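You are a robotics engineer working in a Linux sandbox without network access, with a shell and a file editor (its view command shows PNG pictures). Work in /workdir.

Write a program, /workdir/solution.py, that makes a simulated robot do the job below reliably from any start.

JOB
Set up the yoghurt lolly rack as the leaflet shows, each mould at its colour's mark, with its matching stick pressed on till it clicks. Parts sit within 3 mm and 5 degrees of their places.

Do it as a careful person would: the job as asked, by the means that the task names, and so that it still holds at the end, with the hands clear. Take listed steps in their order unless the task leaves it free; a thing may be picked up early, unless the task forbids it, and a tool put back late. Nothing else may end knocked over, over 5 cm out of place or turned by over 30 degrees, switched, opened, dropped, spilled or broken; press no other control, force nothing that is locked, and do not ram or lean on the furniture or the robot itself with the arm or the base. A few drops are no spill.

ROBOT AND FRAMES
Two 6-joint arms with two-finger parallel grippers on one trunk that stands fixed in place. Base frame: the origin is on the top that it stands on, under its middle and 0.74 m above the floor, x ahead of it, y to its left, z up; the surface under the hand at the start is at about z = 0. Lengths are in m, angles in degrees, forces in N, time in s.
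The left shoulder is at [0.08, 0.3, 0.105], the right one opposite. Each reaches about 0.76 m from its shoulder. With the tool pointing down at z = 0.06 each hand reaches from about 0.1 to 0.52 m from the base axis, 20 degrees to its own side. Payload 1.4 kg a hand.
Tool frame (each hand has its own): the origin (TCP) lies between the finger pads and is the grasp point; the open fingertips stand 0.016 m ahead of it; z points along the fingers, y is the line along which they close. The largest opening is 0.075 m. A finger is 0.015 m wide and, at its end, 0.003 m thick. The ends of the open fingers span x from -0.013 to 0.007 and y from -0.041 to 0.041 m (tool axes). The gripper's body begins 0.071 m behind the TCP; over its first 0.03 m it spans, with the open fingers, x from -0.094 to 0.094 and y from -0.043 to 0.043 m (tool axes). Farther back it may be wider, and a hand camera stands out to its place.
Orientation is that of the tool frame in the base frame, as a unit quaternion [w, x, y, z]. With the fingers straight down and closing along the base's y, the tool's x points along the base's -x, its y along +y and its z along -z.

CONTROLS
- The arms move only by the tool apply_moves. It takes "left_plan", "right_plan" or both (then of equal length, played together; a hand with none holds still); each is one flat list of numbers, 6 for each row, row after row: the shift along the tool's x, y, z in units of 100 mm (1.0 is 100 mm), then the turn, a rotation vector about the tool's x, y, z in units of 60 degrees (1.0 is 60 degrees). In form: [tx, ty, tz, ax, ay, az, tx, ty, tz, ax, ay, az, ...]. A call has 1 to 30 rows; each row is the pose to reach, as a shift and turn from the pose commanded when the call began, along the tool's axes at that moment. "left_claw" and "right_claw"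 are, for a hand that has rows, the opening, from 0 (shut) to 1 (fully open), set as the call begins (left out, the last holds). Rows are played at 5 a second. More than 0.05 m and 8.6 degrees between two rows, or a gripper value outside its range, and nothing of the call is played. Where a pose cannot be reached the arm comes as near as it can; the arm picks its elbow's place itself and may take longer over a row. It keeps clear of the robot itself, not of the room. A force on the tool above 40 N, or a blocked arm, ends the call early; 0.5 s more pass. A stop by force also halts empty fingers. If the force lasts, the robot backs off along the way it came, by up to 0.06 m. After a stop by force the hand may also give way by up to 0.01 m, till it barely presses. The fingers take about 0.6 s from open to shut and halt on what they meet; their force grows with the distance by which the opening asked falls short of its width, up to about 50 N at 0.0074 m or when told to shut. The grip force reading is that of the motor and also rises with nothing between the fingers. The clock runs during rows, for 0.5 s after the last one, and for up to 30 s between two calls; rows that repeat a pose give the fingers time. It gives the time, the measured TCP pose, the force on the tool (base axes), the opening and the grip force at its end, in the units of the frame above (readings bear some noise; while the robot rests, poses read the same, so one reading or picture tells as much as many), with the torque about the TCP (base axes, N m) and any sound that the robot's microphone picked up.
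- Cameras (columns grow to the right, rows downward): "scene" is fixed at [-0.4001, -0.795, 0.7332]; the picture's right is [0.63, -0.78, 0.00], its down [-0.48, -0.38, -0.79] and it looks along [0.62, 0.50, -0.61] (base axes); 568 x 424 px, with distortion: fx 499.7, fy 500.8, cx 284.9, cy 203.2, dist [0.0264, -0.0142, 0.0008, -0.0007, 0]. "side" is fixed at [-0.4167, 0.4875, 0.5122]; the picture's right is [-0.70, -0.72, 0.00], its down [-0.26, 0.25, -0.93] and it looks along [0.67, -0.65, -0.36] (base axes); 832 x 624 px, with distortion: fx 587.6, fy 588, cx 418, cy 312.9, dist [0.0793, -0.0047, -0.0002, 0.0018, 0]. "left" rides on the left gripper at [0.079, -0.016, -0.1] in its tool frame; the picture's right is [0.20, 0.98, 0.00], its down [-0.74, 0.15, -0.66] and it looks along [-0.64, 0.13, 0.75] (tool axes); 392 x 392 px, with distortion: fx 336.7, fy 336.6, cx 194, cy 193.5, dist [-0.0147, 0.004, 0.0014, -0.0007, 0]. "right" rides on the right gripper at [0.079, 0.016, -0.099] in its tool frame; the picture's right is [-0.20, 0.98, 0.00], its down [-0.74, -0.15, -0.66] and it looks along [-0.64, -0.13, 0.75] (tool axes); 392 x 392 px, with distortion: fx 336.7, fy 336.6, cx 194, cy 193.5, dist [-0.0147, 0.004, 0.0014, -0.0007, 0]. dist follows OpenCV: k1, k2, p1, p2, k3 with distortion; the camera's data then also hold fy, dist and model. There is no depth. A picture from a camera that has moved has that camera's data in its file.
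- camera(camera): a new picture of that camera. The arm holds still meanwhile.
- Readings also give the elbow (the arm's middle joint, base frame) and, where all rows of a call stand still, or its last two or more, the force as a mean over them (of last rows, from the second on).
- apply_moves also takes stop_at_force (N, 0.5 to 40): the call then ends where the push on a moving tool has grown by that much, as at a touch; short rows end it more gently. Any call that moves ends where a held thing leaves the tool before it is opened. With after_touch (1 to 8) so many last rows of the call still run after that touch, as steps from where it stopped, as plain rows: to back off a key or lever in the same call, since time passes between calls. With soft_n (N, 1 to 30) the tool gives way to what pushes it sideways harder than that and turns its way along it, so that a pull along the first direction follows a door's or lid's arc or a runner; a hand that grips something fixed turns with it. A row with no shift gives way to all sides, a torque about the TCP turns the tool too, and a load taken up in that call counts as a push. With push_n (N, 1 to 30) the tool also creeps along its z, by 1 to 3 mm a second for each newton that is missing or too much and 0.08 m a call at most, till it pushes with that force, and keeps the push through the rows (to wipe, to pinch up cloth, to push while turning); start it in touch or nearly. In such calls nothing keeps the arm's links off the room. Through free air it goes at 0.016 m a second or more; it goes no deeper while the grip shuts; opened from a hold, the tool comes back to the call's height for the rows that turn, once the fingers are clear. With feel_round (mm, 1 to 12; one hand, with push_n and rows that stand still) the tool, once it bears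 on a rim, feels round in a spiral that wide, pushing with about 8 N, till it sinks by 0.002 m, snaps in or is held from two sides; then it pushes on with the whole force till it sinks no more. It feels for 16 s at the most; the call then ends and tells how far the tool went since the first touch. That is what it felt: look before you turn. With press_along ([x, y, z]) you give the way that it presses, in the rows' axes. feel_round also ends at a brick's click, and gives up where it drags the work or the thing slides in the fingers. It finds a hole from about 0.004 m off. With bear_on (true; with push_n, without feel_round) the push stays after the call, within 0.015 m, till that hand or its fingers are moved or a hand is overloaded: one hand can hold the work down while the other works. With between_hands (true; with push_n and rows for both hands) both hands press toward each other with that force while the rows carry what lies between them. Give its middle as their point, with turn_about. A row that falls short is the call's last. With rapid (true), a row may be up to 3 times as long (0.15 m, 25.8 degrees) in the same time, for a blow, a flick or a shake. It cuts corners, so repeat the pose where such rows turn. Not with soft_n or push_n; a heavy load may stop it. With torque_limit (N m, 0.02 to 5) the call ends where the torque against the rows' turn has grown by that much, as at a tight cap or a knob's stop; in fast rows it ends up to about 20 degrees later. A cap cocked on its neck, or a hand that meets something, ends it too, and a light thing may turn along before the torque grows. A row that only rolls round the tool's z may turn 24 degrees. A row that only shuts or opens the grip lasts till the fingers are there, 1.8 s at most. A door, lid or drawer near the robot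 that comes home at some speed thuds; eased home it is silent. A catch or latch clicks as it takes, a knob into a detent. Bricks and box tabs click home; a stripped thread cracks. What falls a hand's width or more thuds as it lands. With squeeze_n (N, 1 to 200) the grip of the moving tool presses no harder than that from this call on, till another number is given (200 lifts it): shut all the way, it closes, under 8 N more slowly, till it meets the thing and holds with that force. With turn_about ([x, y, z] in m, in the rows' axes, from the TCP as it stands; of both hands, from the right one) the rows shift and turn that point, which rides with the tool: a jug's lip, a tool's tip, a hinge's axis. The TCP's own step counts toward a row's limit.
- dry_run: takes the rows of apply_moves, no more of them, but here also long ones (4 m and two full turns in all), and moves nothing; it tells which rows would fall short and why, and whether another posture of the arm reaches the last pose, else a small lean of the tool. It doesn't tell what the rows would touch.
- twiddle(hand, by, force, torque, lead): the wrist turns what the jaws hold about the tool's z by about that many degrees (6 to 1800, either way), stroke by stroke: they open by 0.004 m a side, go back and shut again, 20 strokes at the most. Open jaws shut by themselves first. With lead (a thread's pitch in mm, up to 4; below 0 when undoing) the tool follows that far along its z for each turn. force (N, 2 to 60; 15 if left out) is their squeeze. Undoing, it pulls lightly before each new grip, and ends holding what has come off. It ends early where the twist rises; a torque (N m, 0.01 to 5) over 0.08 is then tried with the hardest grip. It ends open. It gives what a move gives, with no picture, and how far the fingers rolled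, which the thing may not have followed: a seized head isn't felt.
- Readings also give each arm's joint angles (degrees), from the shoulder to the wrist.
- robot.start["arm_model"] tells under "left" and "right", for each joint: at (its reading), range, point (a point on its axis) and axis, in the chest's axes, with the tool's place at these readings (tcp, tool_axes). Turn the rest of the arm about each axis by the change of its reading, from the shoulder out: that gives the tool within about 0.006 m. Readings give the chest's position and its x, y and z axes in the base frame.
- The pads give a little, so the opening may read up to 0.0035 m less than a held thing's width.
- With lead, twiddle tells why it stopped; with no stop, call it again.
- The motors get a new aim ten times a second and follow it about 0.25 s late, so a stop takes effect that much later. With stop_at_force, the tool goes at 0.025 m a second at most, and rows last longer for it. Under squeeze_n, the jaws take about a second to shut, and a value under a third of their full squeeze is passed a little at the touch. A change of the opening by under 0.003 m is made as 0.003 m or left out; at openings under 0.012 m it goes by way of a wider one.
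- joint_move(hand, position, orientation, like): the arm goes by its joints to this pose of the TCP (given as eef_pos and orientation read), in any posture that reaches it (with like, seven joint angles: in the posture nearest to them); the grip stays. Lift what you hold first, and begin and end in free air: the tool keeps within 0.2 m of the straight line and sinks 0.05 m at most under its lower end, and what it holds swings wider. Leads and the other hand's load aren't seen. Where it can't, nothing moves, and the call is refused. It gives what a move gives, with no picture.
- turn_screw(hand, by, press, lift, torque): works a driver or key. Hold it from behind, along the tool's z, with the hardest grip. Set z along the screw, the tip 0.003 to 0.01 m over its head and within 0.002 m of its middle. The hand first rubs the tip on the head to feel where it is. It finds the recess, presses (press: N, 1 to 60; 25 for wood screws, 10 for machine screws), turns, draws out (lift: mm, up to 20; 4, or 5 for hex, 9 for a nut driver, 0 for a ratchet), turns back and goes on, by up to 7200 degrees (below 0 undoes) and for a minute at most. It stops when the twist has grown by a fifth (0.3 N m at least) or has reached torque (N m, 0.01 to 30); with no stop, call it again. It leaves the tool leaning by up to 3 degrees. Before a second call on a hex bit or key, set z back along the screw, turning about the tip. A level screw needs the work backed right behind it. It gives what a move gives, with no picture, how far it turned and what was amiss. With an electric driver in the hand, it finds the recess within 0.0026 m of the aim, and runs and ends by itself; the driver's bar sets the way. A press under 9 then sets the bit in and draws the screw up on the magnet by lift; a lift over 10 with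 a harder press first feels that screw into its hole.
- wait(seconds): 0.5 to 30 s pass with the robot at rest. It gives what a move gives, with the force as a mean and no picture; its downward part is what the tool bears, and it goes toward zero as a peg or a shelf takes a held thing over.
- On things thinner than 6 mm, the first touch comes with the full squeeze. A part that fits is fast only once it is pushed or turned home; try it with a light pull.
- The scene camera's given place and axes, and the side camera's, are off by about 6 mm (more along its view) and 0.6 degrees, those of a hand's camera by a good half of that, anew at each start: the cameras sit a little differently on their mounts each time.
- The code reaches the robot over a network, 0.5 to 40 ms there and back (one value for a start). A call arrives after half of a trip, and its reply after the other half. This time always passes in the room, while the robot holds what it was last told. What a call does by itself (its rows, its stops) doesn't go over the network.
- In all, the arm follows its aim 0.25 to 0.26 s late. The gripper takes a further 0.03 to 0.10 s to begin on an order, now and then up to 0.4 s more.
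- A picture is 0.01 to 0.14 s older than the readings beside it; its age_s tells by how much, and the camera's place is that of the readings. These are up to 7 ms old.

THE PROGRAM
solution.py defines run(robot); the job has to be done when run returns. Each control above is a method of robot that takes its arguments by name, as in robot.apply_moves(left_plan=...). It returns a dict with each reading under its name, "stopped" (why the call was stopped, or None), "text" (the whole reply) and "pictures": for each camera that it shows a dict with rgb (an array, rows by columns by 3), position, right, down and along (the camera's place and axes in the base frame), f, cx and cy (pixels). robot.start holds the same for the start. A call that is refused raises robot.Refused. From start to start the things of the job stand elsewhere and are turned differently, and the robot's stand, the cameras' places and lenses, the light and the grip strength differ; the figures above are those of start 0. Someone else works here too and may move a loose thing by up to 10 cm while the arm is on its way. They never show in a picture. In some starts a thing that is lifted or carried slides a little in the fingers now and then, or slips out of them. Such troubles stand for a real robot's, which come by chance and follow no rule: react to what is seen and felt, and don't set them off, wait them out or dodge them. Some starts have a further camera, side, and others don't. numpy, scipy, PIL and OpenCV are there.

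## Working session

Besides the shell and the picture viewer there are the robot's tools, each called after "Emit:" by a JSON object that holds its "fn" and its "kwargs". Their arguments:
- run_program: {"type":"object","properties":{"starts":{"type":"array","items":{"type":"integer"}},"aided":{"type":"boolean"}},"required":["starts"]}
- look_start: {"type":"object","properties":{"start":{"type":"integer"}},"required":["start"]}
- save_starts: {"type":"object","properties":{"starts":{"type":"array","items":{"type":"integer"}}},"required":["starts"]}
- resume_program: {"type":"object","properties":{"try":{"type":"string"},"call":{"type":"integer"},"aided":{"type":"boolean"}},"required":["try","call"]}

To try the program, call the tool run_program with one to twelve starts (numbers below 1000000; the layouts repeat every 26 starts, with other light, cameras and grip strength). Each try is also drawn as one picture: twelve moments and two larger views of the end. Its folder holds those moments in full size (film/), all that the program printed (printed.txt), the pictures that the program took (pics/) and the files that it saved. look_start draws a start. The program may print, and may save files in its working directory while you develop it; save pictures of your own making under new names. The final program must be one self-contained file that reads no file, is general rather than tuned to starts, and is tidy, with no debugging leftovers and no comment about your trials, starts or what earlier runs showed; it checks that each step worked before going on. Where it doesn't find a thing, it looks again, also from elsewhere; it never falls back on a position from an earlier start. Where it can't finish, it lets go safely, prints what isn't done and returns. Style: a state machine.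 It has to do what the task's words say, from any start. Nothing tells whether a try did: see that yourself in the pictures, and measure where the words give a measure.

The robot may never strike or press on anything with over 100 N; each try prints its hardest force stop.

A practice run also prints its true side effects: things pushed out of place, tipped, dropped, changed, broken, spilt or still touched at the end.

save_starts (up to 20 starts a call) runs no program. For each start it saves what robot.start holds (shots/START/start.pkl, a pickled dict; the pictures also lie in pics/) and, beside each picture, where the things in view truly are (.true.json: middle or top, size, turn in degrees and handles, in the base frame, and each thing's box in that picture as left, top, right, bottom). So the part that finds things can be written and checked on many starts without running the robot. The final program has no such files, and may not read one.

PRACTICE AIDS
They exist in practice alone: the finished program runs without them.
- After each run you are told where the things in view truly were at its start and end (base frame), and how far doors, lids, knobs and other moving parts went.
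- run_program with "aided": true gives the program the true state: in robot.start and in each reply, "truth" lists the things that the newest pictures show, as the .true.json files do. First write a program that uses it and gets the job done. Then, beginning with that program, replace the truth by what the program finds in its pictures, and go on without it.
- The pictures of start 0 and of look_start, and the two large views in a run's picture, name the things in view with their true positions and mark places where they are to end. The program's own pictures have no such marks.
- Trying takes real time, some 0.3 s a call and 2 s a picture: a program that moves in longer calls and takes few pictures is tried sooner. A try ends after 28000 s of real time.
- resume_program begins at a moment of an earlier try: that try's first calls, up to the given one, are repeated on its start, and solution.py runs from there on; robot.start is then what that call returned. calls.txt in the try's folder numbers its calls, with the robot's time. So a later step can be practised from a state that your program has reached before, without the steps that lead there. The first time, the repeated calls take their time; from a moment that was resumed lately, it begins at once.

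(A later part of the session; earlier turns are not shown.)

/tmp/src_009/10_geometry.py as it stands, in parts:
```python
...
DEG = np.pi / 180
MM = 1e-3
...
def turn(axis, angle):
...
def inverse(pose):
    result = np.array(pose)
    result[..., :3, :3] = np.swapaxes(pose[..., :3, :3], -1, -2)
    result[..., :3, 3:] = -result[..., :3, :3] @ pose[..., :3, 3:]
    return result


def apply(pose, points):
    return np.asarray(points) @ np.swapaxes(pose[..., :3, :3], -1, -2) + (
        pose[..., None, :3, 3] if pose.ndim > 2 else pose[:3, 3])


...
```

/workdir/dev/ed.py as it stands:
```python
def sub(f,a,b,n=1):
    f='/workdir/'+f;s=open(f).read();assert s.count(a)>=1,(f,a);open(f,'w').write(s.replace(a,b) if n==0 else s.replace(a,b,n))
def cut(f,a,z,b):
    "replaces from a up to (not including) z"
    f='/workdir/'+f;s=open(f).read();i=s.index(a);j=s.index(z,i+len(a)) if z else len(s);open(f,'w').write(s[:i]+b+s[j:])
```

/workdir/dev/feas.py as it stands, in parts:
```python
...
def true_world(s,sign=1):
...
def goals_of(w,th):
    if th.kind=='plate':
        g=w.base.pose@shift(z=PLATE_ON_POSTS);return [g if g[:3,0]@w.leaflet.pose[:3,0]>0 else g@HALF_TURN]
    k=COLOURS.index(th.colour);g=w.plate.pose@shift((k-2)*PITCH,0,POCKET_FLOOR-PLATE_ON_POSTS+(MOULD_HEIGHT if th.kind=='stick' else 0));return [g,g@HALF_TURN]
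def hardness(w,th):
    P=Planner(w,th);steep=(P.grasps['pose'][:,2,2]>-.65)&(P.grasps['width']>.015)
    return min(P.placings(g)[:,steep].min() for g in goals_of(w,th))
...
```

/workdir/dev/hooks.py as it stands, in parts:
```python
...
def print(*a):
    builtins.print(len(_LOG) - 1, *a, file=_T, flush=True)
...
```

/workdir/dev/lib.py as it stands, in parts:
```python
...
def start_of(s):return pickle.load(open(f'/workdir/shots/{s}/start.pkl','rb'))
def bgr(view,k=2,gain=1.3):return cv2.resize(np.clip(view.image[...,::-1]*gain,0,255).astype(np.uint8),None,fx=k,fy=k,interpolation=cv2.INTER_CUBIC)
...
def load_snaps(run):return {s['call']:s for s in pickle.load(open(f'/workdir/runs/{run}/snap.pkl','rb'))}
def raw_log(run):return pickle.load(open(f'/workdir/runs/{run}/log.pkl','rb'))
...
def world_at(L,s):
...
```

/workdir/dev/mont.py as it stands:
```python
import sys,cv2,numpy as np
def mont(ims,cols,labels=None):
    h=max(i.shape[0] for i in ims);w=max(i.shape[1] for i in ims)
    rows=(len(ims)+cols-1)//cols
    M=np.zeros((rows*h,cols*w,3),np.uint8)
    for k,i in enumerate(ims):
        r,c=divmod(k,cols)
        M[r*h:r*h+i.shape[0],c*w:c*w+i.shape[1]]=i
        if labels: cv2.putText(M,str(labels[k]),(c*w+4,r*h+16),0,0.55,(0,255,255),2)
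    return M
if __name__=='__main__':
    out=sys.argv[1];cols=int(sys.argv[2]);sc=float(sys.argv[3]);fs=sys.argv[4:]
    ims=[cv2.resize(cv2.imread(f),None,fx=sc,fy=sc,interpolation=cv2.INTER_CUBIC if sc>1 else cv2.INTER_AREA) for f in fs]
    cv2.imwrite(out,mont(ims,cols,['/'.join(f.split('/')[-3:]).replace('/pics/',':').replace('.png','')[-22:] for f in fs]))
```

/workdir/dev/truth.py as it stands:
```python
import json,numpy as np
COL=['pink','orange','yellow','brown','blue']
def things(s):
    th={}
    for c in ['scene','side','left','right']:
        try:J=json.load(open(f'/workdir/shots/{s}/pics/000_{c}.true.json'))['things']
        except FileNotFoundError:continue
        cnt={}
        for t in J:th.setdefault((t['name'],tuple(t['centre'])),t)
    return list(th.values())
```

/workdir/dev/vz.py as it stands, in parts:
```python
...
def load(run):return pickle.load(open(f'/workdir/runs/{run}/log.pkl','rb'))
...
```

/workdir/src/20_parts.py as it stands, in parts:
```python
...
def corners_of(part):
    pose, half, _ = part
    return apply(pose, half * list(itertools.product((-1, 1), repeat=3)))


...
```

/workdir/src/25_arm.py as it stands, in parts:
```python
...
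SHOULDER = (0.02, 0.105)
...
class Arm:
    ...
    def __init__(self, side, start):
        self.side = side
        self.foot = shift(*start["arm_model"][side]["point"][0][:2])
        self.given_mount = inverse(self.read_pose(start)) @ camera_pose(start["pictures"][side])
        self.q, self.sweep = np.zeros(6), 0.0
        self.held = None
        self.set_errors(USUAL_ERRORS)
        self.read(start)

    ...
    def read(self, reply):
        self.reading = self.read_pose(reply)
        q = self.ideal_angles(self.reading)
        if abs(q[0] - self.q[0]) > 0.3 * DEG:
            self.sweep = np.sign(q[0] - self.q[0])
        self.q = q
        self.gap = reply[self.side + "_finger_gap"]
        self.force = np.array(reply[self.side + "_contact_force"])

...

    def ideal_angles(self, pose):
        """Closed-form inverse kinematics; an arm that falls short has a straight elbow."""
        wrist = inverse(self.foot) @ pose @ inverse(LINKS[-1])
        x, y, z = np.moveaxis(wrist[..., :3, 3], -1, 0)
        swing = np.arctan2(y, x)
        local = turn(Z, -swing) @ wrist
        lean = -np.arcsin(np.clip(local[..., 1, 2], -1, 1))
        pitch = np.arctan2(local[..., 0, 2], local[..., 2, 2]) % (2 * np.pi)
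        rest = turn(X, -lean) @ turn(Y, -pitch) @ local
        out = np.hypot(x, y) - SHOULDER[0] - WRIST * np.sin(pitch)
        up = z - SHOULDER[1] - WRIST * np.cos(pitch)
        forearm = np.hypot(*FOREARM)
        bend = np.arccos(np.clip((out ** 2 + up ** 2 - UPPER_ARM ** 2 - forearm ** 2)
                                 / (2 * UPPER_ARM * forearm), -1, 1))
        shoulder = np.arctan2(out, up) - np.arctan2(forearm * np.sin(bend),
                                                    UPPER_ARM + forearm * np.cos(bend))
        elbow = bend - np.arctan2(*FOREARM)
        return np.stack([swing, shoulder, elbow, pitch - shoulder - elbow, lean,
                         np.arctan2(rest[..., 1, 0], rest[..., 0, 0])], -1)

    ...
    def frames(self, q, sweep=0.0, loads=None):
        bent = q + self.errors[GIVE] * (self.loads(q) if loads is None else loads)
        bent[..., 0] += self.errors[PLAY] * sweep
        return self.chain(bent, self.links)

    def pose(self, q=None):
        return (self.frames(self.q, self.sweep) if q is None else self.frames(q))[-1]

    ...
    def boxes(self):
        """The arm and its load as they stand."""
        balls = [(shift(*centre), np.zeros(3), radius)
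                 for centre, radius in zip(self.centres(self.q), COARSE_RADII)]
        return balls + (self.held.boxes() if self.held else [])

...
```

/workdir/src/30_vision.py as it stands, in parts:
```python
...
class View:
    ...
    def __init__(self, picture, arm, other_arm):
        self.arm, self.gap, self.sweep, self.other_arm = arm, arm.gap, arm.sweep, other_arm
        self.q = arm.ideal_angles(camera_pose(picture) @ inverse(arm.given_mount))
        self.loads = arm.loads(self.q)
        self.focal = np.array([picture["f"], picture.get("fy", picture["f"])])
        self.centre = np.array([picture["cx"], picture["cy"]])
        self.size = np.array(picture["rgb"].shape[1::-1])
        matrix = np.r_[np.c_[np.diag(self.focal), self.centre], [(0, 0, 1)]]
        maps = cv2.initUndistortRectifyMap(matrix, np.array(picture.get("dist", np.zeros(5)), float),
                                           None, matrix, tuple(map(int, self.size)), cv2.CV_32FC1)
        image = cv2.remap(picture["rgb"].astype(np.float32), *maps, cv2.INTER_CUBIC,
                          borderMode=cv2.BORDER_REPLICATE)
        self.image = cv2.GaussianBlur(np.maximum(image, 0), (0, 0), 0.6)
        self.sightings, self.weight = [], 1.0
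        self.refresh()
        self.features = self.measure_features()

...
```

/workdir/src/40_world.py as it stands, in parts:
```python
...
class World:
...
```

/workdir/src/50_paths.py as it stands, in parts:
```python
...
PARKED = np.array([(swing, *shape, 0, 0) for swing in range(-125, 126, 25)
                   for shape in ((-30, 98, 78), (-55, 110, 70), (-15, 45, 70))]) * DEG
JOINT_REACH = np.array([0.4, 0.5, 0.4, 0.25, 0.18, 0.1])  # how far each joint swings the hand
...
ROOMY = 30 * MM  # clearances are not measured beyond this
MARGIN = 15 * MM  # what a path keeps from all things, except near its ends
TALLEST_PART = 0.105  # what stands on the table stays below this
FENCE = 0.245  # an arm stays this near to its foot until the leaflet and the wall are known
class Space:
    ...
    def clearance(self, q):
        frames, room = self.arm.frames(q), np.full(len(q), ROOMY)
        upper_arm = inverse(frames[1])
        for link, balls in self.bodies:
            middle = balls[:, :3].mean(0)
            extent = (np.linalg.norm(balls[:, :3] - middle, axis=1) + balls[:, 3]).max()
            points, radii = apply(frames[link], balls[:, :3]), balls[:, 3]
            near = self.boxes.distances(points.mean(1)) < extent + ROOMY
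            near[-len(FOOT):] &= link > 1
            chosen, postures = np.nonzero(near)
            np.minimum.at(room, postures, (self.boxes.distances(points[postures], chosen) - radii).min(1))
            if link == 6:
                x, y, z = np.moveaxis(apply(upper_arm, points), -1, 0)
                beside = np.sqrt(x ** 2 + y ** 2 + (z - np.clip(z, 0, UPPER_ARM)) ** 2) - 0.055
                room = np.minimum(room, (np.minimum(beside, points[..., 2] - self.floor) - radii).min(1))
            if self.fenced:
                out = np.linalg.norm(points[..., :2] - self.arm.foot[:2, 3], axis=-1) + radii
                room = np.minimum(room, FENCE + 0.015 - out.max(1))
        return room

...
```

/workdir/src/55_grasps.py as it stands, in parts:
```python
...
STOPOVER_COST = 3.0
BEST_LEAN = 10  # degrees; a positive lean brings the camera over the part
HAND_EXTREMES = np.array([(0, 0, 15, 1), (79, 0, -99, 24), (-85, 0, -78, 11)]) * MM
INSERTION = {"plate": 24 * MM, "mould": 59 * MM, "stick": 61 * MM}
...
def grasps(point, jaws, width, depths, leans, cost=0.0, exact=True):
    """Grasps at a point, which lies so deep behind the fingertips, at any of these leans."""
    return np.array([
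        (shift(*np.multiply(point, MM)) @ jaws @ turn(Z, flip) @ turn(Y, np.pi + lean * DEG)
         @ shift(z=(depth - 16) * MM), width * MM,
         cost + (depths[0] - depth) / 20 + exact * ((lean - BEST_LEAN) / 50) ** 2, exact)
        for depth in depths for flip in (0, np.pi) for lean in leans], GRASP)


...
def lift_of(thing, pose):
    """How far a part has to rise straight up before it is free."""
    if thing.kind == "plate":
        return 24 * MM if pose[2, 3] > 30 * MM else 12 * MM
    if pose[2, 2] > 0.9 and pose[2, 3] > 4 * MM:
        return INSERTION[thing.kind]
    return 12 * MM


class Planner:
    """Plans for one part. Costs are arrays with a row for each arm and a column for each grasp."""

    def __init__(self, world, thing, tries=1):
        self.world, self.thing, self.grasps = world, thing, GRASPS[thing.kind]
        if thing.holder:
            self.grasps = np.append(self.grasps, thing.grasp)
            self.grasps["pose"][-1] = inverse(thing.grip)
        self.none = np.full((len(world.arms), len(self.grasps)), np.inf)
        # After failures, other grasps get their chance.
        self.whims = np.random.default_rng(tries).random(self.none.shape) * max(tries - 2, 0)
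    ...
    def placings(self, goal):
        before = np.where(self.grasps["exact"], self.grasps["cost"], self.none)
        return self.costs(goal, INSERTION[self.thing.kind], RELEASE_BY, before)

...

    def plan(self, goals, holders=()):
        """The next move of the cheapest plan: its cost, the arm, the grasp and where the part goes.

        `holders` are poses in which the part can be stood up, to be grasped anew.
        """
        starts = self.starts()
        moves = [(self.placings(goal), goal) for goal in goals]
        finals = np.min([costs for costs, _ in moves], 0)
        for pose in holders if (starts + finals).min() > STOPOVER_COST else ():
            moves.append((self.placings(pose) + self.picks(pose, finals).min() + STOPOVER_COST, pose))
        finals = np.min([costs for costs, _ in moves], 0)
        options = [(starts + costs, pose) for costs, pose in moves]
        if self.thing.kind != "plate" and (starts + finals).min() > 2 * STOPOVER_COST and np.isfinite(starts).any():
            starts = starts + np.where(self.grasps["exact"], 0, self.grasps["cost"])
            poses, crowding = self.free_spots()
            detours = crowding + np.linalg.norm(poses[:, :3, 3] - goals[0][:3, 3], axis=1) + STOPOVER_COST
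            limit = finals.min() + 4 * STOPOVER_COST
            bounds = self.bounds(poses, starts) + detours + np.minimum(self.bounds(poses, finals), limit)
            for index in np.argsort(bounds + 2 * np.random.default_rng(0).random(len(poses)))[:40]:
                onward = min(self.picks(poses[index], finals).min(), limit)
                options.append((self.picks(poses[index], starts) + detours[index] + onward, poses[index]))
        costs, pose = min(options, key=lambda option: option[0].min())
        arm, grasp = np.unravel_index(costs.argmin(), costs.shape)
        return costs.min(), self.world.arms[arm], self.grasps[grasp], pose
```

View /workdir/start0/pics/000_side.png

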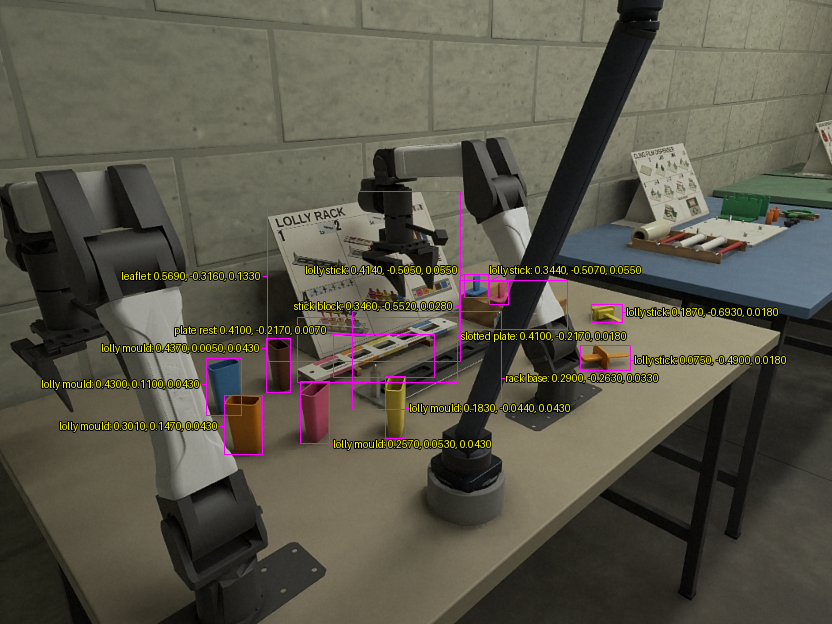

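```bash
cd /workdir && cat dev/lib.py dev/feas.py dev/calls.py dev/show.py; ls runs | tr '\n' ' '; ls shots | tr '\n' ' '; cat shots/3/pics/000_scene.true.json | head -c 1500
```

```text
import os;os.environ["OPENBLAS_NUM_THREADS"]="1"
import glob,sys,pickle,json,time
sys.path.insert(0,'/workdir/dev')
for _f in sorted(glob.glob('/workdir/src/*.py')):exec(compile(open(_f).read(),_f,'exec'))
from mont import mont
from truth import things as true_things
np.set_printoptions(precision=3,suppress=True,linewidth=170)
U=np.array([1/DEG]*3+[1000]*3)
def start_of(s):return pickle.load(open(f'/workdir/shots/{s}/start.pkl','rb'))
def bgr(view,k=2,gain=1.3):return cv2.resize(np.clip(view.image[...,::-1]*gain,0,255).astype(np.uint8),None,fx=k,fy=k,interpolation=cv2.INTER_CUBIC)
def dots(im,uv,k=2,col=(0,255,0),r=1):
    for u in np.clip(uv,-999,2999):cv2.circle(im,tuple(np.round((u+.5)*k-.5).astype(int).tolist()),r,col,-1)
def fproj(c,P):
    Xc=apply(inverse(camera_pose(c)),P);z=np.maximum(Xc[:,2],1e-3);x=Xc[:,0]/z;y=Xc[:,1]/z
    k1,k2,p1,p2,k3=c['dist'];r=np.minimum(x*x+y*y,1.5);g=1+k1*r+k2*r*r
    return np.c_[c['f']*x*g+c['cx'],c['fy']*y*g+c['cy']],z
def boxedges(im,c,boxes,k,col):
    for pose,h,r in boxes:
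        V=np.array(list(itertools.product((-1,1),repeat=3)))*(np.minimum(h,1)+r)
        for i in range(8):
            for b in(1,2,4):
                if not i&b:
                    uv,z=fproj(c,apply(pose,np.linspace(V[i],V[i|b],10)))
                    if (z>.05).all():cv2.polylines(im,[np.round(np.clip(uv,-3000,3000)*k).astype(np.int32)],False,col,1,cv2.LINE_AA)
def true_pose(t):
    n=t['name'];yaw=t['yaw']*DEG;x,y,z=t['centre']
    if n=='leaflet':return flat(x,y,yaw)@shift(y=-.0965)
    if n=='slotted plate':return flat(x,y,yaw,z-.004)
    if n=='lolly mould' and t['tilt']<20:return flat(x,y,yaw,z-.0425)
    if n=='lolly stick' and t['tilt']<20:return flat(x,y,yaw,z+.0075)
    if n in('lolly mould','lolly stick'):return None
    return flat(x,y,yaw)
def replay(run):
    "yields (reply with readings, side, picture)"
    last=None
    for tag,r in pickle.load(open(f'/workdir/runs/{run}/log.pkl','rb')):
        if tag[0]!='pic':last=r
        elif tag[1] in('left','right') and last:yield last,tag[1],r['pictures'][tag[1]]
NAMES={'plate':'slotted plate','base':'rack base','block':'stick block','leaflet':'leaflet','mould':'lolly mould','stick':'lolly stick'}
def centre_of(th):
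    c={'mould':(0,0,.0425),'stick':(0,0,-.008),'plate':(0,0,.004),'base':(0,0,.033),'block':(0,0,.028),'leaflet':(0,.0965,.133)}[th.kind];return apply(th.pose,c)
def compare(w,T):
    "errors of the located things against truth, after removing the common shift"
    out=[];pairs=[]
    for th in w.things:
        if th.kind=='rest':continue
        if not th.place:out.append(f'{th.name}:MISSING');continue
        c=centre_of(th);t=min([t for t in T if t['name']==NAMES[th.kind]],key=lambda t:np.linalg.norm(c-t['centre']));pairs.append((th,c,t))
    if not pairs:return ' '.join(out)
    A=np.array([np.r_[c[:2],1] for _,c,_ in pairs]);B=np.array([t['centre'][:2] for _,_,t in pairs]);k=np.linalg.norm(A[:,:2]-B,axis=1)<.04
    M=cv2.estimateAffinePartial2D(A[k,:2],B[k],method=cv2.LMEDS)[0] if k.sum()>2 else np.eye(3)[:2]
    for (th,c,t),a,b in zip(pairs,A,B):
        e=np.r_[M@a-b,c[2]-t['centre'][2]]*1000;yaw=(heading(th.pose)/DEG+np.degrees(np.arctan2(M[1,0],M[0,0]))-t['yaw']+90)%180-90;tilt=np.degrees(np.arccos(th.pose[2,2]))-t['tilt']
        if np.linalg.norm(e)>4 or abs(yaw)>5 or abs(tilt)>6:out.append(f"{th.name}:{e.round(0)} yaw{yaw:.0f} tilt{tilt:.0f}/{t['tilt']}")
    return f'shift {np.median(A[:,:2]-B,0).round(3)} scale {np.hypot(*M[0,:2]):.3f} '+' '.join(out)
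def load_log(run):
    L=pickle.load(open(f'/workdir/runs/{run}/log.pkl','rb'))
    for n,k,r in L[1:]:
        for p in r['pictures'].values():p['rgb']=cv2.imdecode(p['rgb'],1)
    return L
def views_of(run,w=None):
    L=load_log(run);w=w or World(L[0][2]);V=[]
    for n,k,r in L[1:]:
        if n=='camera':
            a=w.arms[k['camera']=='right'];V.append(w.add_view(r['pictures'][a.side],a))
        else:
            for a in w.arms:
                if a.side+'_plan' in k:a.read(r)
    return w,V
def overlay(w,v,k=1.0):
    im=bgr(v,k)
    for th in w.things:
        if (th.place or th.holder) and th.model:
            Z=inverse(v.pose)@th.pose
            if apply(Z,th.model.corners)[:,2].max()>.05:
                P=apply(Z,th.model.trace(v,Z)[0]);P=P[P[:,2]>.03];dots(im,v.project(P),k,(0,255,0) if any(p is th.place for p,_,_ in v.sightings) else(0,0,255),0)
    return im
def load_snaps(run):return {s['call']:s for s in pickle.load(open(f'/workdir/runs/{run}/snap.pkl','rb'))}
def raw_log(run):return pickle.load(open(f'/workdir/runs/{run}/log.pkl','rb'))
def picture_at(L,i):
    (side,p),=L[i][2]['pictures'].items();return side,{**p,'rgb':cv2.imdecode(p['rgb'],1) if p['rgb'].ndim<3 else p['rgb']}
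def world_at(L,s):
    "a world like the snapshot's, and the snapshot's view"
    w=World(L[0][2]);side,p=picture_at(L,s['call']);arm=w.arms[side=='right']
    for a,e,q in zip(w.arms,s['errors'],s['q']):a.set_errors(e);a.q=q
    for t in w.things:
        d=s['things'].get(t.name)
        if d and d['held']:w.take(t,arm,GRASPS[t.kind][0],d['grip'])
        elif d:w.put(t,d['pose'],spread(.3,.5));t.lost=d['lost'];t.fitted=d['fitted']
    w.covariance[:110,:110]*=1e-4;arm.gap=s['gap'];v=View(p,arm,w.other(arm).boxes());v.pose=s['camera'];v.cover_gripper();w.mask_wood(v);return w,v
def show(run,calls,cols=4,k=1.0,out='a'):
    L=raw_log(run);S=load_snaps(run);ims=[]
    calls=[c for c in calls if c in S]
    for c in calls:
        s=S[c];w,v=world_at(L,s);im=bgr(v,k,1.15);y=32
        for f in s['fits']:
            dots(im,f['pixels'].astype(float),k,(0,255,0) if f['good'] else(0,0,255),1 if k>1.2 else 0)
            if s['things'][f['name']]['held'] or not f['good']:cv2.putText(im,'%s n%d s%.2f !%.1f'%(f['name'],f['count'],f['share'],f['surprise']),(2,y),0,.4,(255,0,255),1);y+=13
        ims.append(im)
    cv2.imwrite(f'/workdir/tmp/{out}.png',mont(ims,cols,calls))
exec(open('/workdir/dev/lib.py').read())
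def true_world(s,sign=1):
    w=World(start_of(s));T=true_things(s);ms=list(w.moulds);ss=list(w.sticks);rng=np.random.default_rng(s+100*sign+1000);rng.shuffle(ms);rng.shuffle(ss)
    for t in T:
        n=t['name'];x,y,z=t['centre']
        th={'rack base':w.base,'slotted plate':w.plate,'stick block':w.block,'leaflet':w.leaflet,'plate rest':w.rest}.get(n) or (ms if n=='lolly mould' else ss).pop()
        p=true_pose(t)
        if p is None:p=flat(x,y,t['yaw']*DEG+(sign<0)*np.pi)@resting(th.kind,turn(X,(t['tilt'] if th.kind=='stick' else 92.6)*DEG))
        w.put(th,p,LEVEL)
    if not w.rest.place:w.put(w.rest,shift(z=-.014)@w.plate.pose,LEVEL)
    return w
def goals_of(w,th):
    if th.kind=='plate':
        g=w.base.pose@shift(z=PLATE_ON_POSTS);return [g if g[:3,0]@w.leaflet.pose[:3,0]>0 else g@HALF_TURN]
    k=COLOURS.index(th.colour);g=w.plate.pose@shift((k-2)*PITCH,0,POCKET_FLOOR-PLATE_ON_POSTS+(MOULD_HEIGHT if th.kind=='stick' else 0));return [g,g@HALF_TURN]
def hardness(w,th):
    P=Planner(w,th);steep=(P.grasps['pose'][:,2,2]>-.65)&(P.grasps['width']>.015)
    return min(P.placings(g)[:,steep].min() for g in goals_of(w,th))
if __name__=='__main__':
  for s in map(int,sys.argv[2:]):
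    w=true_world(s,int(sys.argv[1]));out=[];t0=time.time()
    for group in([w.plate],w.moulds,w.sticks):
        todo=list(group);fails=0;n={}
        if group is w.sticks:todo.sort(key=lambda t:(t.pose[2,2]>.9,-hardness(w,t)))
        while todo and fails<len(todo):
            th=todo[0];P=Planner(w,th);G=goals_of(w,th);H=[g for o in todo[1:] for g in goals_of(w,o)] if th.kind=='stick' else []
            cost,arm,g,to=P.plan(G,H);n[th]=n.get(th,0)+1
            if not np.isfinite(cost) or n[th]>4:todo.append(todo.pop(0));fails+=1;continue
            fails=0;home=any(np.allclose(to,x) for x in G)
            out.append(f"{th.kind[0]}{'' if th.pose[2,2]>.9 else '_'}{arm.side[0].upper()}{cost:.0f}{'' if home else '^' if to[2,3]>.05 else '>'}")
            th.place.pose=to
            if home:todo.pop(0)
        for th in todo:
            out+=[f'FAIL({th.kind} {th.pose[:3,3].round(2)} up{th.pose[2,2]:.1f} starts {np.isfinite(Planner(w,th).starts()).sum()})']
    print(s,'%.0fs'%(time.time()-t0),' '.join(o for o in out if not(o[0] in 'pm' and o[-1] in '012')),flush=True)
exec(open('/workdir/dev/lib.py').read())
L=raw_log(sys.argv[1]);a,b=map(int,sys.argv[2:4])
for i in range(a,b+1):
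    n,k,r=L[i]
    if n=='camera':
        if len(sys.argv)>4:print(i,'cam',[(t['name'][6:],t['centre'],t['yaw'],t['tilt']) for t in r.get('truth',[]) if sys.argv[4] in t['name'] and (len(sys.argv)<6 or np.linalg.norm(np.array(t['centre'])[:2]-np.array(eval(sys.argv[5])))<.05)])
        continue
    s='left' if 'left_plan' in k else 'right'
    print(i,s[0],len(k[s+'_plan'])//6,{x:(round(y,2) if np.isscalar(y) else '') for x,y in k.items() if 'plan' not in x},np.round(np.array(r[s+'_eef_pos'])*1000,1),'F',np.array(r[s+'_contact_force']),'gap',round(r[s+'_finger_gap']*1000,1),(r['stopped'] or '')[:17],r.get('heard') or '')
exec(open('/workdir/dev/lib.py').read())
for f in glob.glob('/workdir/tmp/*.png'):os.remove(f)
calls=[c for a in sys.argv[4:] for c in (range(int(a.split('-')[0]),int(a.split('-')[-1])+1))]
show(sys.argv[1],calls,int(sys.argv[2]),float(sys.argv[3]))
003_start9 004_start0 005_start0 006_start15 006_start21 006_start4 007_start21 007_start4 008_start0 008_start10 008_start11 008_start3 009_start0 009_start4 010_start1 010_start2 010_start4 010_start5 011_start2 012_start2 0 1 10 11 12 13 14 15 16 17 18 19 2 20 21 22 23 24 25 26 27 28 29 3 30 31 4 5 6 7 8 9 {"time_s": 0.0, "things": [{"name": "rack base", "centre": [0.335, -0.341, 0.033], "size": [0.38, 0.09, 0.066], "yaw": 64.0, "tilt": 0, "foot_top_z": [0.0, 0.066], "box": [229, 217, 342, 257]}, {"name": "slotted plate", "centre": [0.474, -0.119, 0.018], "size": [0.374, 0.058, 0.008], "yaw": -46.0, "tilt": 0, "foot_top_z": [0.014, 0.022], "box": [170, 195, 226, 292]}, {"name": "lolly mould", "centre": [0.097, -0.152, 0.043], "size": [0.048, 0.027, 0.085], "yaw": -103.0, "tilt": 0, "foot_top_z": [0.0, 0.085], "box": [303, 292, 326, 327]}, {"name": "lolly mould", "centre": [0.114, 0.001, 0.043], "size": [0.048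, 0.027, 0.085], "yaw": 82.0, "tilt": 0, "foot_top_z": [0.0, 0.085], "box": [235, 317, 262, 362]}, {"name": "lolly mould", "centre": [0.298, -0.093, 0.043], "size": [0.048, 0.027, 0.085], "yaw": -2.0, "tilt": 0, "foot_top_z": [0.0, 0.085], "box": [223, 250, 243, 292]}, {"name": "lolly mould", "centre": [0.205, 0.053, 0.043], "size": [0.048, 0.027, 0.085], "yaw": 74.0, "tilt": 0, "foot_top_z": [0.0, 0.085], "box": [186, 304, 213, 348]}, {"name": "lolly mould", "centre": [0.287, 0.039, 0.043], "size": [0.048, 0.027, 0.085], "yaw": 92.0, "tilt": 0, "foot_top_z": [0.0, 0.085], "box": [170, 279, 196, 322]}, {"name": "lolly stick", "centre": [0.672, -0.324, 0.055], "size": [0.056, 0.035, 0.095], "yaw": -63.0, "tilt": 0, "foot_top_z": [0.007, 0.102], "box": [213, 150, 231, 170]}, {"name": "lolly stick", "centre": [0.461, -0.481, 0.018], "size": [0.056, 0.035, 0.095], "yaw": -127.0
```

```bash
cd /workdir && cat dev/truth.py; cat > dev/lay.py <<'E'
exec(open('/workdir/dev/lib.py').read())
for s in range(26):
    T=true_things(s);w=World(start_of(s));F=np.array([a.foot[:2,3] for a in w.arms])
    d=lambda t:np.linalg.norm(F-t['centre'][:2],axis=1)
    f=lambda t:'%s%d'%('LR'[d(t).argmin()],100*d(t).min())
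    b=[t for t in T if t['name']=='rack base'][0]
    print(s,'base',np.round(np.array(b['centre'][:2])*100).astype(int),int(b['yaw']),f(b),'M',' '.join(f(t)+('' if t['tilt']<20 else '_') for t in T if t['name']=='lolly mould'),'| S',' '.join(f(t)+('' if t['tilt']<20 else '_%d'%t['tilt']) for t in T if t['name']=='lolly stick'))
print(F)
E
python dev/lay.py
```

```text
import json,numpy as np
COL=['pink','orange','yellow','brown','blue']
def things(s):
    th={}
    for c in ['scene','side','left','right']:
        try:J=json.load(open(f'/workdir/shots/{s}/pics/000_{c}.true.json'))['things']
        except FileNotFoundError:continue
        cnt={}
        for t in J:th.setdefault((t['name'],tuple(t['centre'])),t)
    return list(th.values())
0 base [ 29 -26] -89 R23 M L31 L28 R28 L47 L41 | S R35 R19_90 R41_90 R17_90 R40
1 base [ 24 -17] -96 R22 M L16 L26 L25 L25 L31 | S R26 R15_90 R43_90 R28_90 R32
2 base [ 28 -24] -89 R23 M L24 L16 R29 L36 L41 | S R30 R16_90 R47_90 R29_90 R39
3 base [ 34 -34] 64 R27 M R15 L30 R31 L28 L34 | S R61 R43_90 R70 R57_90 R67
4 base [28  8] -93 L30 M L18 L37 L14 L22 L36 | S R24 R10_74 R28 R23_90 R50_90
5 base [ 26 -22] -87 R21 M L25 L24 R18 R25 L40 | S R33 R20_90 R39 R30_90 R39
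6 base [ 20 -10] -96 R24 M L16 L27 L18 L31 L21 | S R33 R21_112 R35 R36_90 R43
7 base [ 24 -20] -84 R20 M L14 L23 L28 L34 L42 | S R37 R26_90 R43_90 R17_90 R49_112
8 base [ 22 -19] -88 R19 M L21 L34 L24 L27 L41 | S R35 R11_112 R38_90 R13_90 R41
9 base [29 23] -90 L23 M L28 L41 L18 L23 L38 | S L35_106 L17_90 R31 R18_90 R43
10 base [ 20 -19] -90 R17 M L15_ L42 L29 L23 L44 | S R27_74 R20 R45_112 R17_90 R40_90
11 base [ 26 -27] 119 R20 M L16 L17 R23 R30 L26 | S R52 R47 R67_90 R52_90 R69_90
12 base [ 22 -22] 98 R18 M L16 L35 L29 L27 L40 | S R37 R19_90 R46 R31_90 R52_74
13 base [ 38 -21] -46 R33 M R13 L14 R23 R31 L33 | S R52 R31_90 R62 R57_90 R66_90
14 base [ 23 -18] -94 R20 M L13 L23 R28 L27 L33 | S R25 R17_90 R48_90 R32_90 R28
15 base [16 -5] -89 R27 M L17 L25 L27 L28 L43 | S R23 R16 R23_90 R19 R45_90
16 base [22 30] -90 L16 M L32 L44 L22 L33 L44 | S L29 L26 R27_90 R14_90 R42_112
17 base [ 20 -20] -89 R17 M L23 L29 L21 L27 L39 | S R25 R20 R37 R45_90 R38_90
18 base [23 15] -99 L22 M L21 L38 L11 L27 L42 | S R28 R23 R34_90 R12_74 R49_90
19 base [ 23 -22] -80 R18 M L13 L33 L30 L28 L41 | S R30_74 R23 R46_90 R28_90 R47_90
20 base [ 23 -22] -94 R18 M L16 L29 L22 L33 L38 | S R32 R20_90 R49_90 R40_90 R43
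21 base [20 -4] 80 R29 M L11 L27 L15 L11 L18 | S R18 R9 R32_90 R22_90 R41_90
22 base [ 22 -12] -100 R23 M L12 L38 L19 L30 L47 | S R24 R19 R30 R19_90 R31_90
23 base [ 28 -27] -89 R22 M L29 L46 R20 L36 L38 | S R39 R13_90 R44 R30_90 R43
24 base [ 28 -24] -93 R22 M L19 L24 R21 L38 R45 | S R30_112 R31 R42 R22_90 R43_90
25 base [ 30 -13] -45 R29 M L20 L10 R16_ L29 L17 | S R41 R17_90 R51 R40_90 R53_90
[[ 0.06  0.3 ]
 [ 0.06 -0.3 ]]
```

```bash
cd /workdir && cp -r src src_010 && python - <<'E'
exec(open('/workdir/dev/ed.py').read())
import pickle
s=pickle.load(open('shots/0/start.pkl','rb'))
print({k:s['arm_model'][k]['axis'][0] for k in('left','right')})
print(open('dev/ed.py').read())
E
```

```text
{'left': [0.0, 0.0, -1.0], 'right': [0.0, 0.0, 1.0]}
def sub(f,a,b,n=1):
    f='/workdir/'+f;s=open(f).read();assert s.count(a)>=1,(f,a);open(f,'w').write(s.replace(a,b) if n==0 else s.replace(a,b,n))
def cut(f,a,z,b):
    "replaces from a up to (not including) z"
    f='/workdir/'+f;s=open(f).read();i=s.index(a);j=s.index(z,i+len(a)) if z else len(s);open(f,'w').write(s[:i]+b+s[j:])
```

```bash
cd /workdir && python - <<'E'
exec(open('/workdir/dev/ed.py').read())
f='src/25_arm.py'
sub(f,'''        self.given_mount =''','''        self.swing_sign = start["arm_model"][side]["axis"][0][Z]
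        self.given_mount =''')
sub(f,'q = self.ideal_angles(self.reading)\n','q = self.ideal_angles(self.reading, self.swing_sign * reply[self.side + "_joint angles"][0] * DEG)\n')
sub(f,'def ideal_angles(self, pose):','def ideal_angles(self, pose, known_swing=None):')
sub(f,'''        local = turn(Z, -swing) @ wrist
''','''        if known_swing is not None and np.cos(swing - known_swing) < 0:  # the wrist is behind the axis
            swing -= np.copysign(np.pi, swing)
        local = turn(Z, -swing) @ wrist
''')
sub(f,'out = np.hypot(x, y) - SHOULDER[0]','out = local[..., X, 3] - SHOULDER[0]')
sub(f,'''        x, y, z = np.moveaxis(wrist[..., :3, 3], -1, 0)
        swing = np.arctan2(y, x)
''','''        swing = np.arctan2(wrist[..., Y, 3], wrist[..., X, 3])
''')
sub(f,'up = z - SHOULDER[1]','up = local[..., Z, 3] - SHOULDER[1]')
sub('src/30_vision.py','inverse(arm.given_mount))','inverse(arm.given_mount), arm.q[0])')
f='src/50_paths.py'
sub(f,'(-55, 110, 70)','(-48, 118, 70)')
sub(f,'''        frames, room = self.arm.frames(q), np.full(len(q), ROOMY)
''','''        frames = self.arm.frames(q)
        room = np.minimum(ROOMY, (inverse(frames[0]) @ frames[4])[:, X, 3] - WRIST_AHEAD)
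''')
sub(f,'''TALLEST_PART =''','''WRIST_AHEAD = 30 * MM  # of the first axis, on which the arm cannot be steered
TALLEST_PART =''')
f='src/55_grasps.py'
sub(f,'BEST_LEAN = 10  # degrees; a positive lean brings the camera over the part\n','')
sub(f,'((lean - BEST_LEAN) / 50)','(lean / 50)')
cut(f,'    if pose[2, 2] > 0.9 and pose[2, 3] > 4','\n\nclass Planner','    return INSERTION[thing.kind] if pose[2, 2] > 0.7 else 12 * MM\n')
cut(f,'    def plan(self, goals, holders=()):','        options = [','''    def plan(self, goals):
        """The next move of the cheapest plan: its cost, the arm, the grasp and where the part goes."""
        starts = self.starts()
        moves = [(self.placings(goal), goal) for goal in goals]
        finals = np.min([costs for costs, _ in moves], 0)
''')
f='dev/feas.py'
sub(f,";H=[g for o in todo[1:] for g in goals_of(w,o)] if th.kind=='stick' else []","")
sub(f,"P.plan(G,H)","P.plan(G)")
sub(f,"        if group is w.sticks:todo.sort(key=lambda t:(t.pose[2,2]>.9,-hardness(w,t)))\n","        if group is w.sticks:todo.sort(key=lambda t:(t.pose[2,2]>.9))\n")
E
(python dev/feas.py 1 $(seq 0 2 25) > tmp/f0.txt &  python dev/feas.py 1 $(seq 1 2 25) > tmp/f1.txt; wait); cat tmp/f0.txt tmp/f1.txt | sort -n
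```

```text
0 5s s_R4> s_R1 s_R2 s_R4> s_R1 sR0 sR0
1 7s mL4> s_R4> s_L1 s_R4> s_R1 s_R5> s_R2 sR0 sR0
2 3s s_R1 s_R4> s_R1 s_R3 sR0 sR0
3 4s s_R4> s_R1 s_R4> s_R1 sR1 FAIL(stick [ 0.74 -0.29  0.06] up1.0 starts 0) FAIL(stick [ 0.75 -0.42  0.06] up1.0 starts 0)
4 6s s_R1 s_R1 sR0 FAIL(stick [ 0.14 -0.25  0.02] up0.3 starts 0) FAIL(stick [ 0.29 -0.22  0.06] up1.0 starts 87)
5 3s s_R1 s_R4> s_R1 sR0 sR0 sR0
6 5s s_R6> s_R1 s_R4> s_R1 sR0 sR0 sR1
7 6s mL4> s_R5> s_R1 s_R3 s_R4> s_R1 sR0 FAIL(stick [ 0.49 -0.55  0.02] up-0.4 starts 0)
8 9s s_R1 s_R9> s_R1 s_R17> s_R17> s_R17> s_R17> sR0 FAIL(stick [ 0.44 -0.46  0.06] up1.0 starts 24) FAIL(stick [ 0.14 -0.53  0.02] up0.3 starts 57)
9 5s s_L4> s_L1 s_L2 sL0 FAIL(stick [0.27 0.02 0.02] up-0.3 starts 0) FAIL(stick [ 0.33 -0.14  0.06] up1.0 starts 136)
10 7s s_R4> s_R0 s_R4> s_R1 s_R6> s_R1 sR1 FAIL(stick [ 0.34 -0.65  0.02] up-0.4 starts 11)
11 3s s_R2 sR0 FAIL(stick [ 0.75 -0.24  0.02] up0.0 starts 0) FAIL(stick [ 0.69 -0.51  0.02] up0.0 starts 0) FAIL(stick [ 0.58 -0.38  0.06] up1.0 starts 41)
12 6s mR5> s_R4> s_R1 s_R4> s_R1 s_R4> s_R1 sR0 sR2
13 5s s_R4> s_R1 s_R4> s_R1 sR1 FAIL(stick [ 0.67 -0.46  0.06] up1.0 starts 1) FAIL(stick [ 0.72 -0.27  0.02] up0.0 starts 0)
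14 10s s_R4> s_L1 s_R4> s_R1 s_R18> s_R17> s_R17> s_R17> sR0 sR0 FAIL(stick [ 0.46 -0.56  0.02] up0.3 starts 43)
15 5s mL3 s_R4> s_R1 s_R5> s_R1 sR3 sR1 sR0
16 8s mL3 s_L5> s_L1 s_L17> s_L17> s_L17> s_L17> s_L4> s_L1 sL0 sL0 FAIL(stick [0.4  0.55 0.02] up0.3 starts 42)
17 7s mR5> s_R4> s_R1 s_R4> s_R1 sR0 sR1 FAIL(stick [ 0.14 -0.49  0.06] up1.0 starts 101)
18 22s s_L8> s_L1 s_R16> s_R16> s_R16> s_R16> s_R16> s_R16> s_R16> s_R16> sR2 sR0 FAIL(stick [ 0.51 -0.18  0.02] up0.3 starts 83) FAIL(stick [ 0.23 -0.36  0.02] up0.3 starts 65)
19 5s mR4> s_R4 s_R1 s_R4> s_R1 s_R6> s_R2 sR0
20 8s s_R2 s_R7> s_R2 s_R16> s_R16> s_R16> s_R16> sR0 sR0 FAIL(stick [ 0.09 -0.53  0.02] up0.3 starts 92)
21 6s mR4> s_R3 s_R4> s_L1 s_R5> s_R1 sR1 FAIL(stick [ 0.14 -0.34  0.06] up1.0 starts 0)
22 6s mL5> s_R4> s_L1 s_R5> s_R1 sR0 sR0 sR1
23 5s s_R10> s_L1 s_R4> s_R1 sR0 sR0 sR0
24 6s s_R5> s_R1 s_R5> s_R1 s_R4> s_R1 sR0 sR0
25 4s FAIL(mould [-0.02 -0.11  0.02] up-0.0 starts 5) s_R2 s_R4 sR1 sR0 FAIL(stick [ 0.59 -0.2   0.02] up0.0 starts 0)
```

```bash
cd /workdir && cat > dev/top.py <<'E'
exec(open('/workdir/dev/feas.py').read().split("if __name__")[0])
def topview(w,k=430):
    im=np.full((int(1.0*k),int(1.4*k),3),255,np.uint8);P=lambda p:np.round(np.c_[(0.62-p[:,1])*k,(0.86-p[:,0])*k]).astype(np.int32)
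    for t in w.things:
        if not t.place:continue
        col={'mould':(0,0,220),'stick':(0,150,0)}.get(t.kind,(120,120,120))
        for b in t.boxes()[:2 if t.kind=='leaflet' else 9]:cv2.polylines(im,[cv2.convexHull(P(corners_of(b)))],True,col,1)
    for a in w.arms:
        c=tuple(P(a.foot[None,:3,3])[0].tolist());cv2.circle(im,c,int(.042*k),(0,0,0),1);cv2.circle(im,c,int(.7*k),(200,200,200),1)
    cv2.circle(im,tuple(P(np.zeros((1,3)))[0].tolist()),int(.052*k),(0,0,0),1)
    return im
if __name__=='__main__':
    S=list(map(int,sys.argv[1:]));cv2.imwrite('/workdir/tmp/a.png',mont([topview(true_world(s)) for s in S],3,S))
E
python dev/top.py 3 4 7 9 11 13 21 25 18
```

```text
(no output)
```

View /workdir/tmp/a.png

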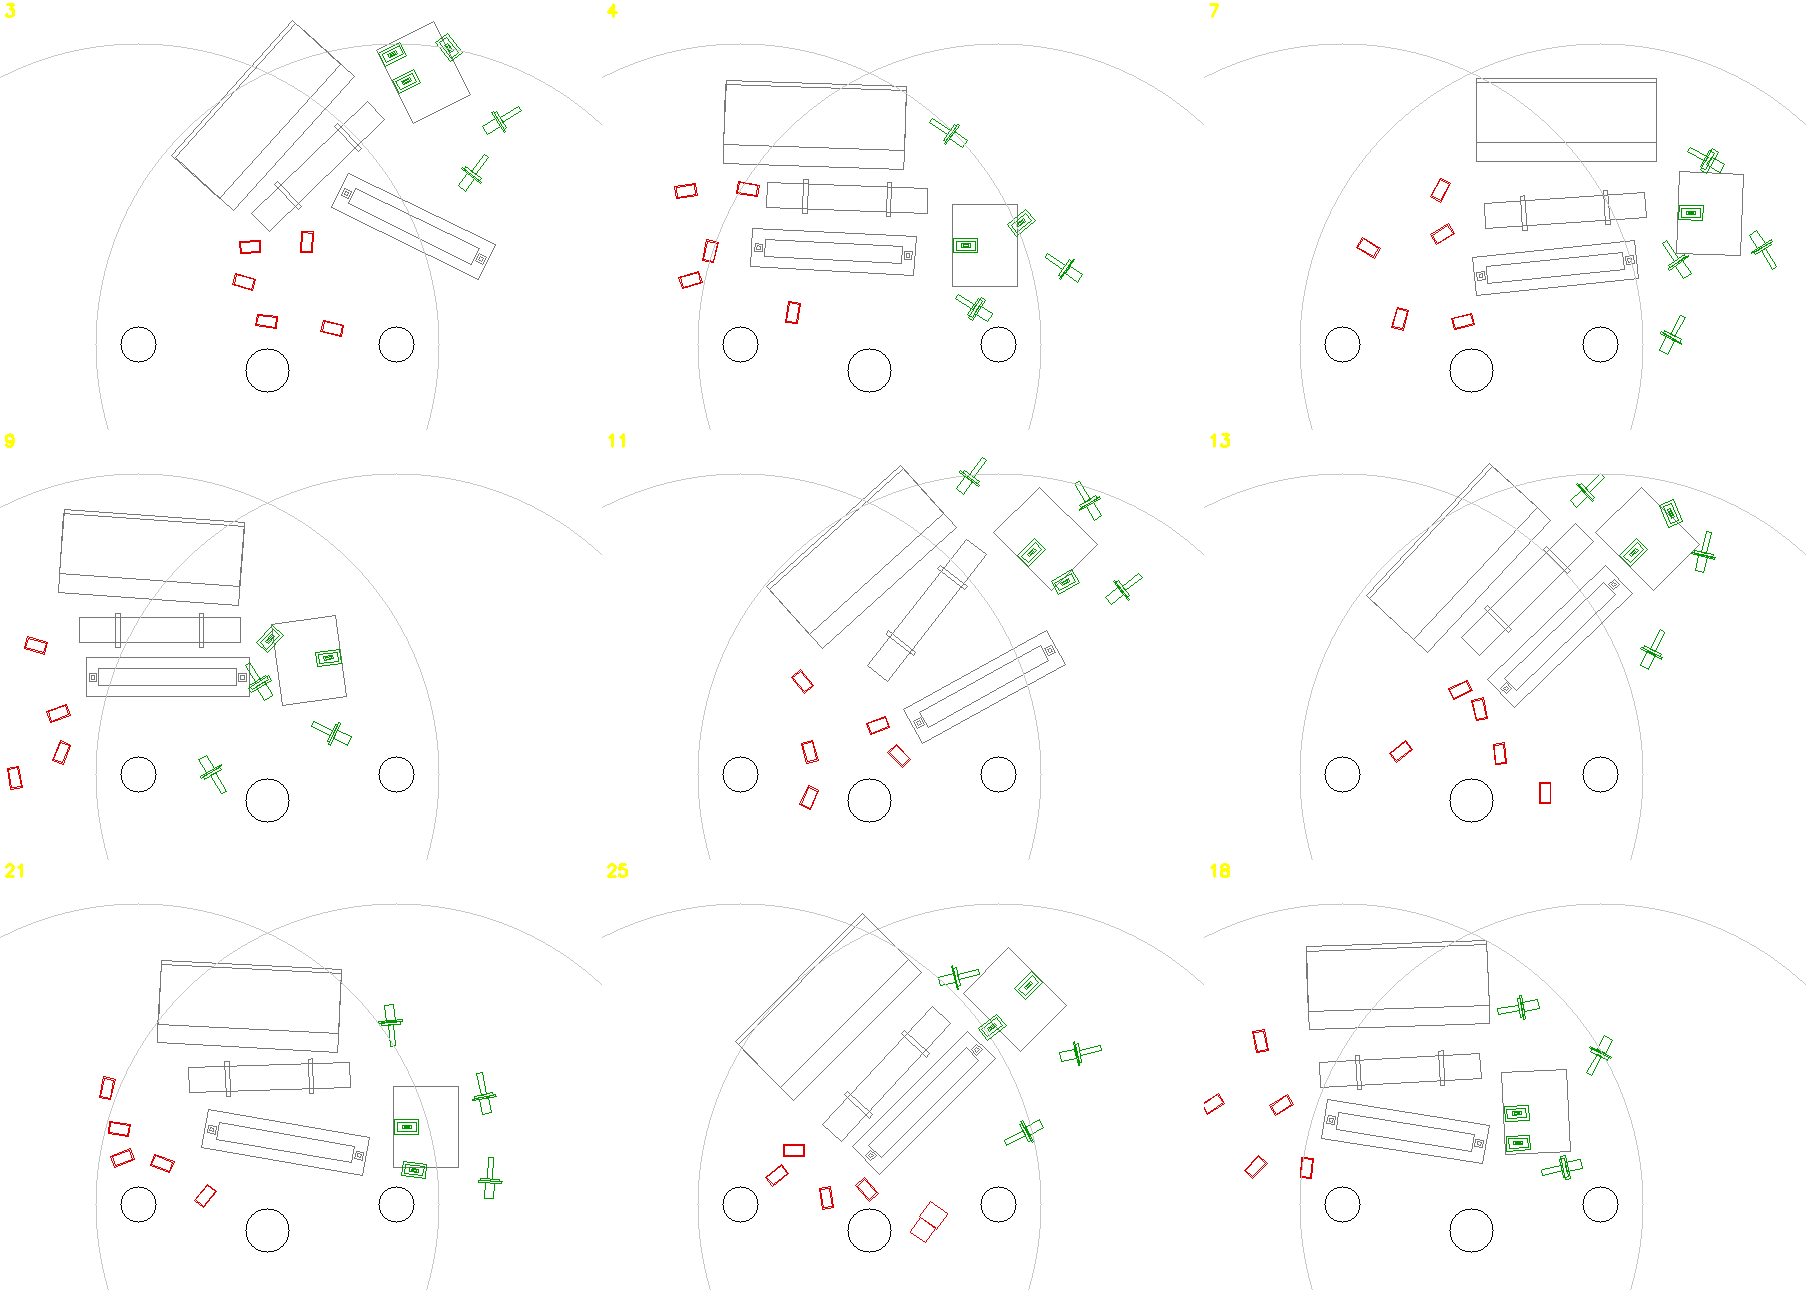

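```bash
cd /workdir && cat > dev/blk.py <<'E'
exec(open('/workdir/dev/lib.py').read())
ims=[];labs=[]
for run in sys.argv[1:]:
    L=raw_log(run);S=load_snaps(run);best=[]
    for c,s in S.items():
        d=s['things'].get('block')
        if d:
            p=apply(inverse(s['camera']),apply(d['pose'],(0,0,.056)))
            if p[2]>.15:best.append((np.hypot(p[0],p[1]+.15*p[2])/p[2]*.5+p[2],c))
    for _,c in sorted(best)[:1]:
        w,v=world_at(L,S[c]);ims.append(bgr(v,1.15));labs.append(run[4:]+' %d'%c)
cv2.imwrite('/workdir/tmp/a.png',mont(ims,3,labs))
E
python dev/blk.py 010_start1 010_start2 010_start4 010_start5 009_start0 009_start4
```

```text
Traceback (most recent call last):
  File "/workdir/dev/blk.py", line 4, in <module>
    L=raw_log(run);S=load_snaps(run);best=[]
  File "<string>", line 79, in raw_log
FileNotFoundError: [Errno 2] No such file or directory: '/workdir/runs/009_start0/log.pkl'
```

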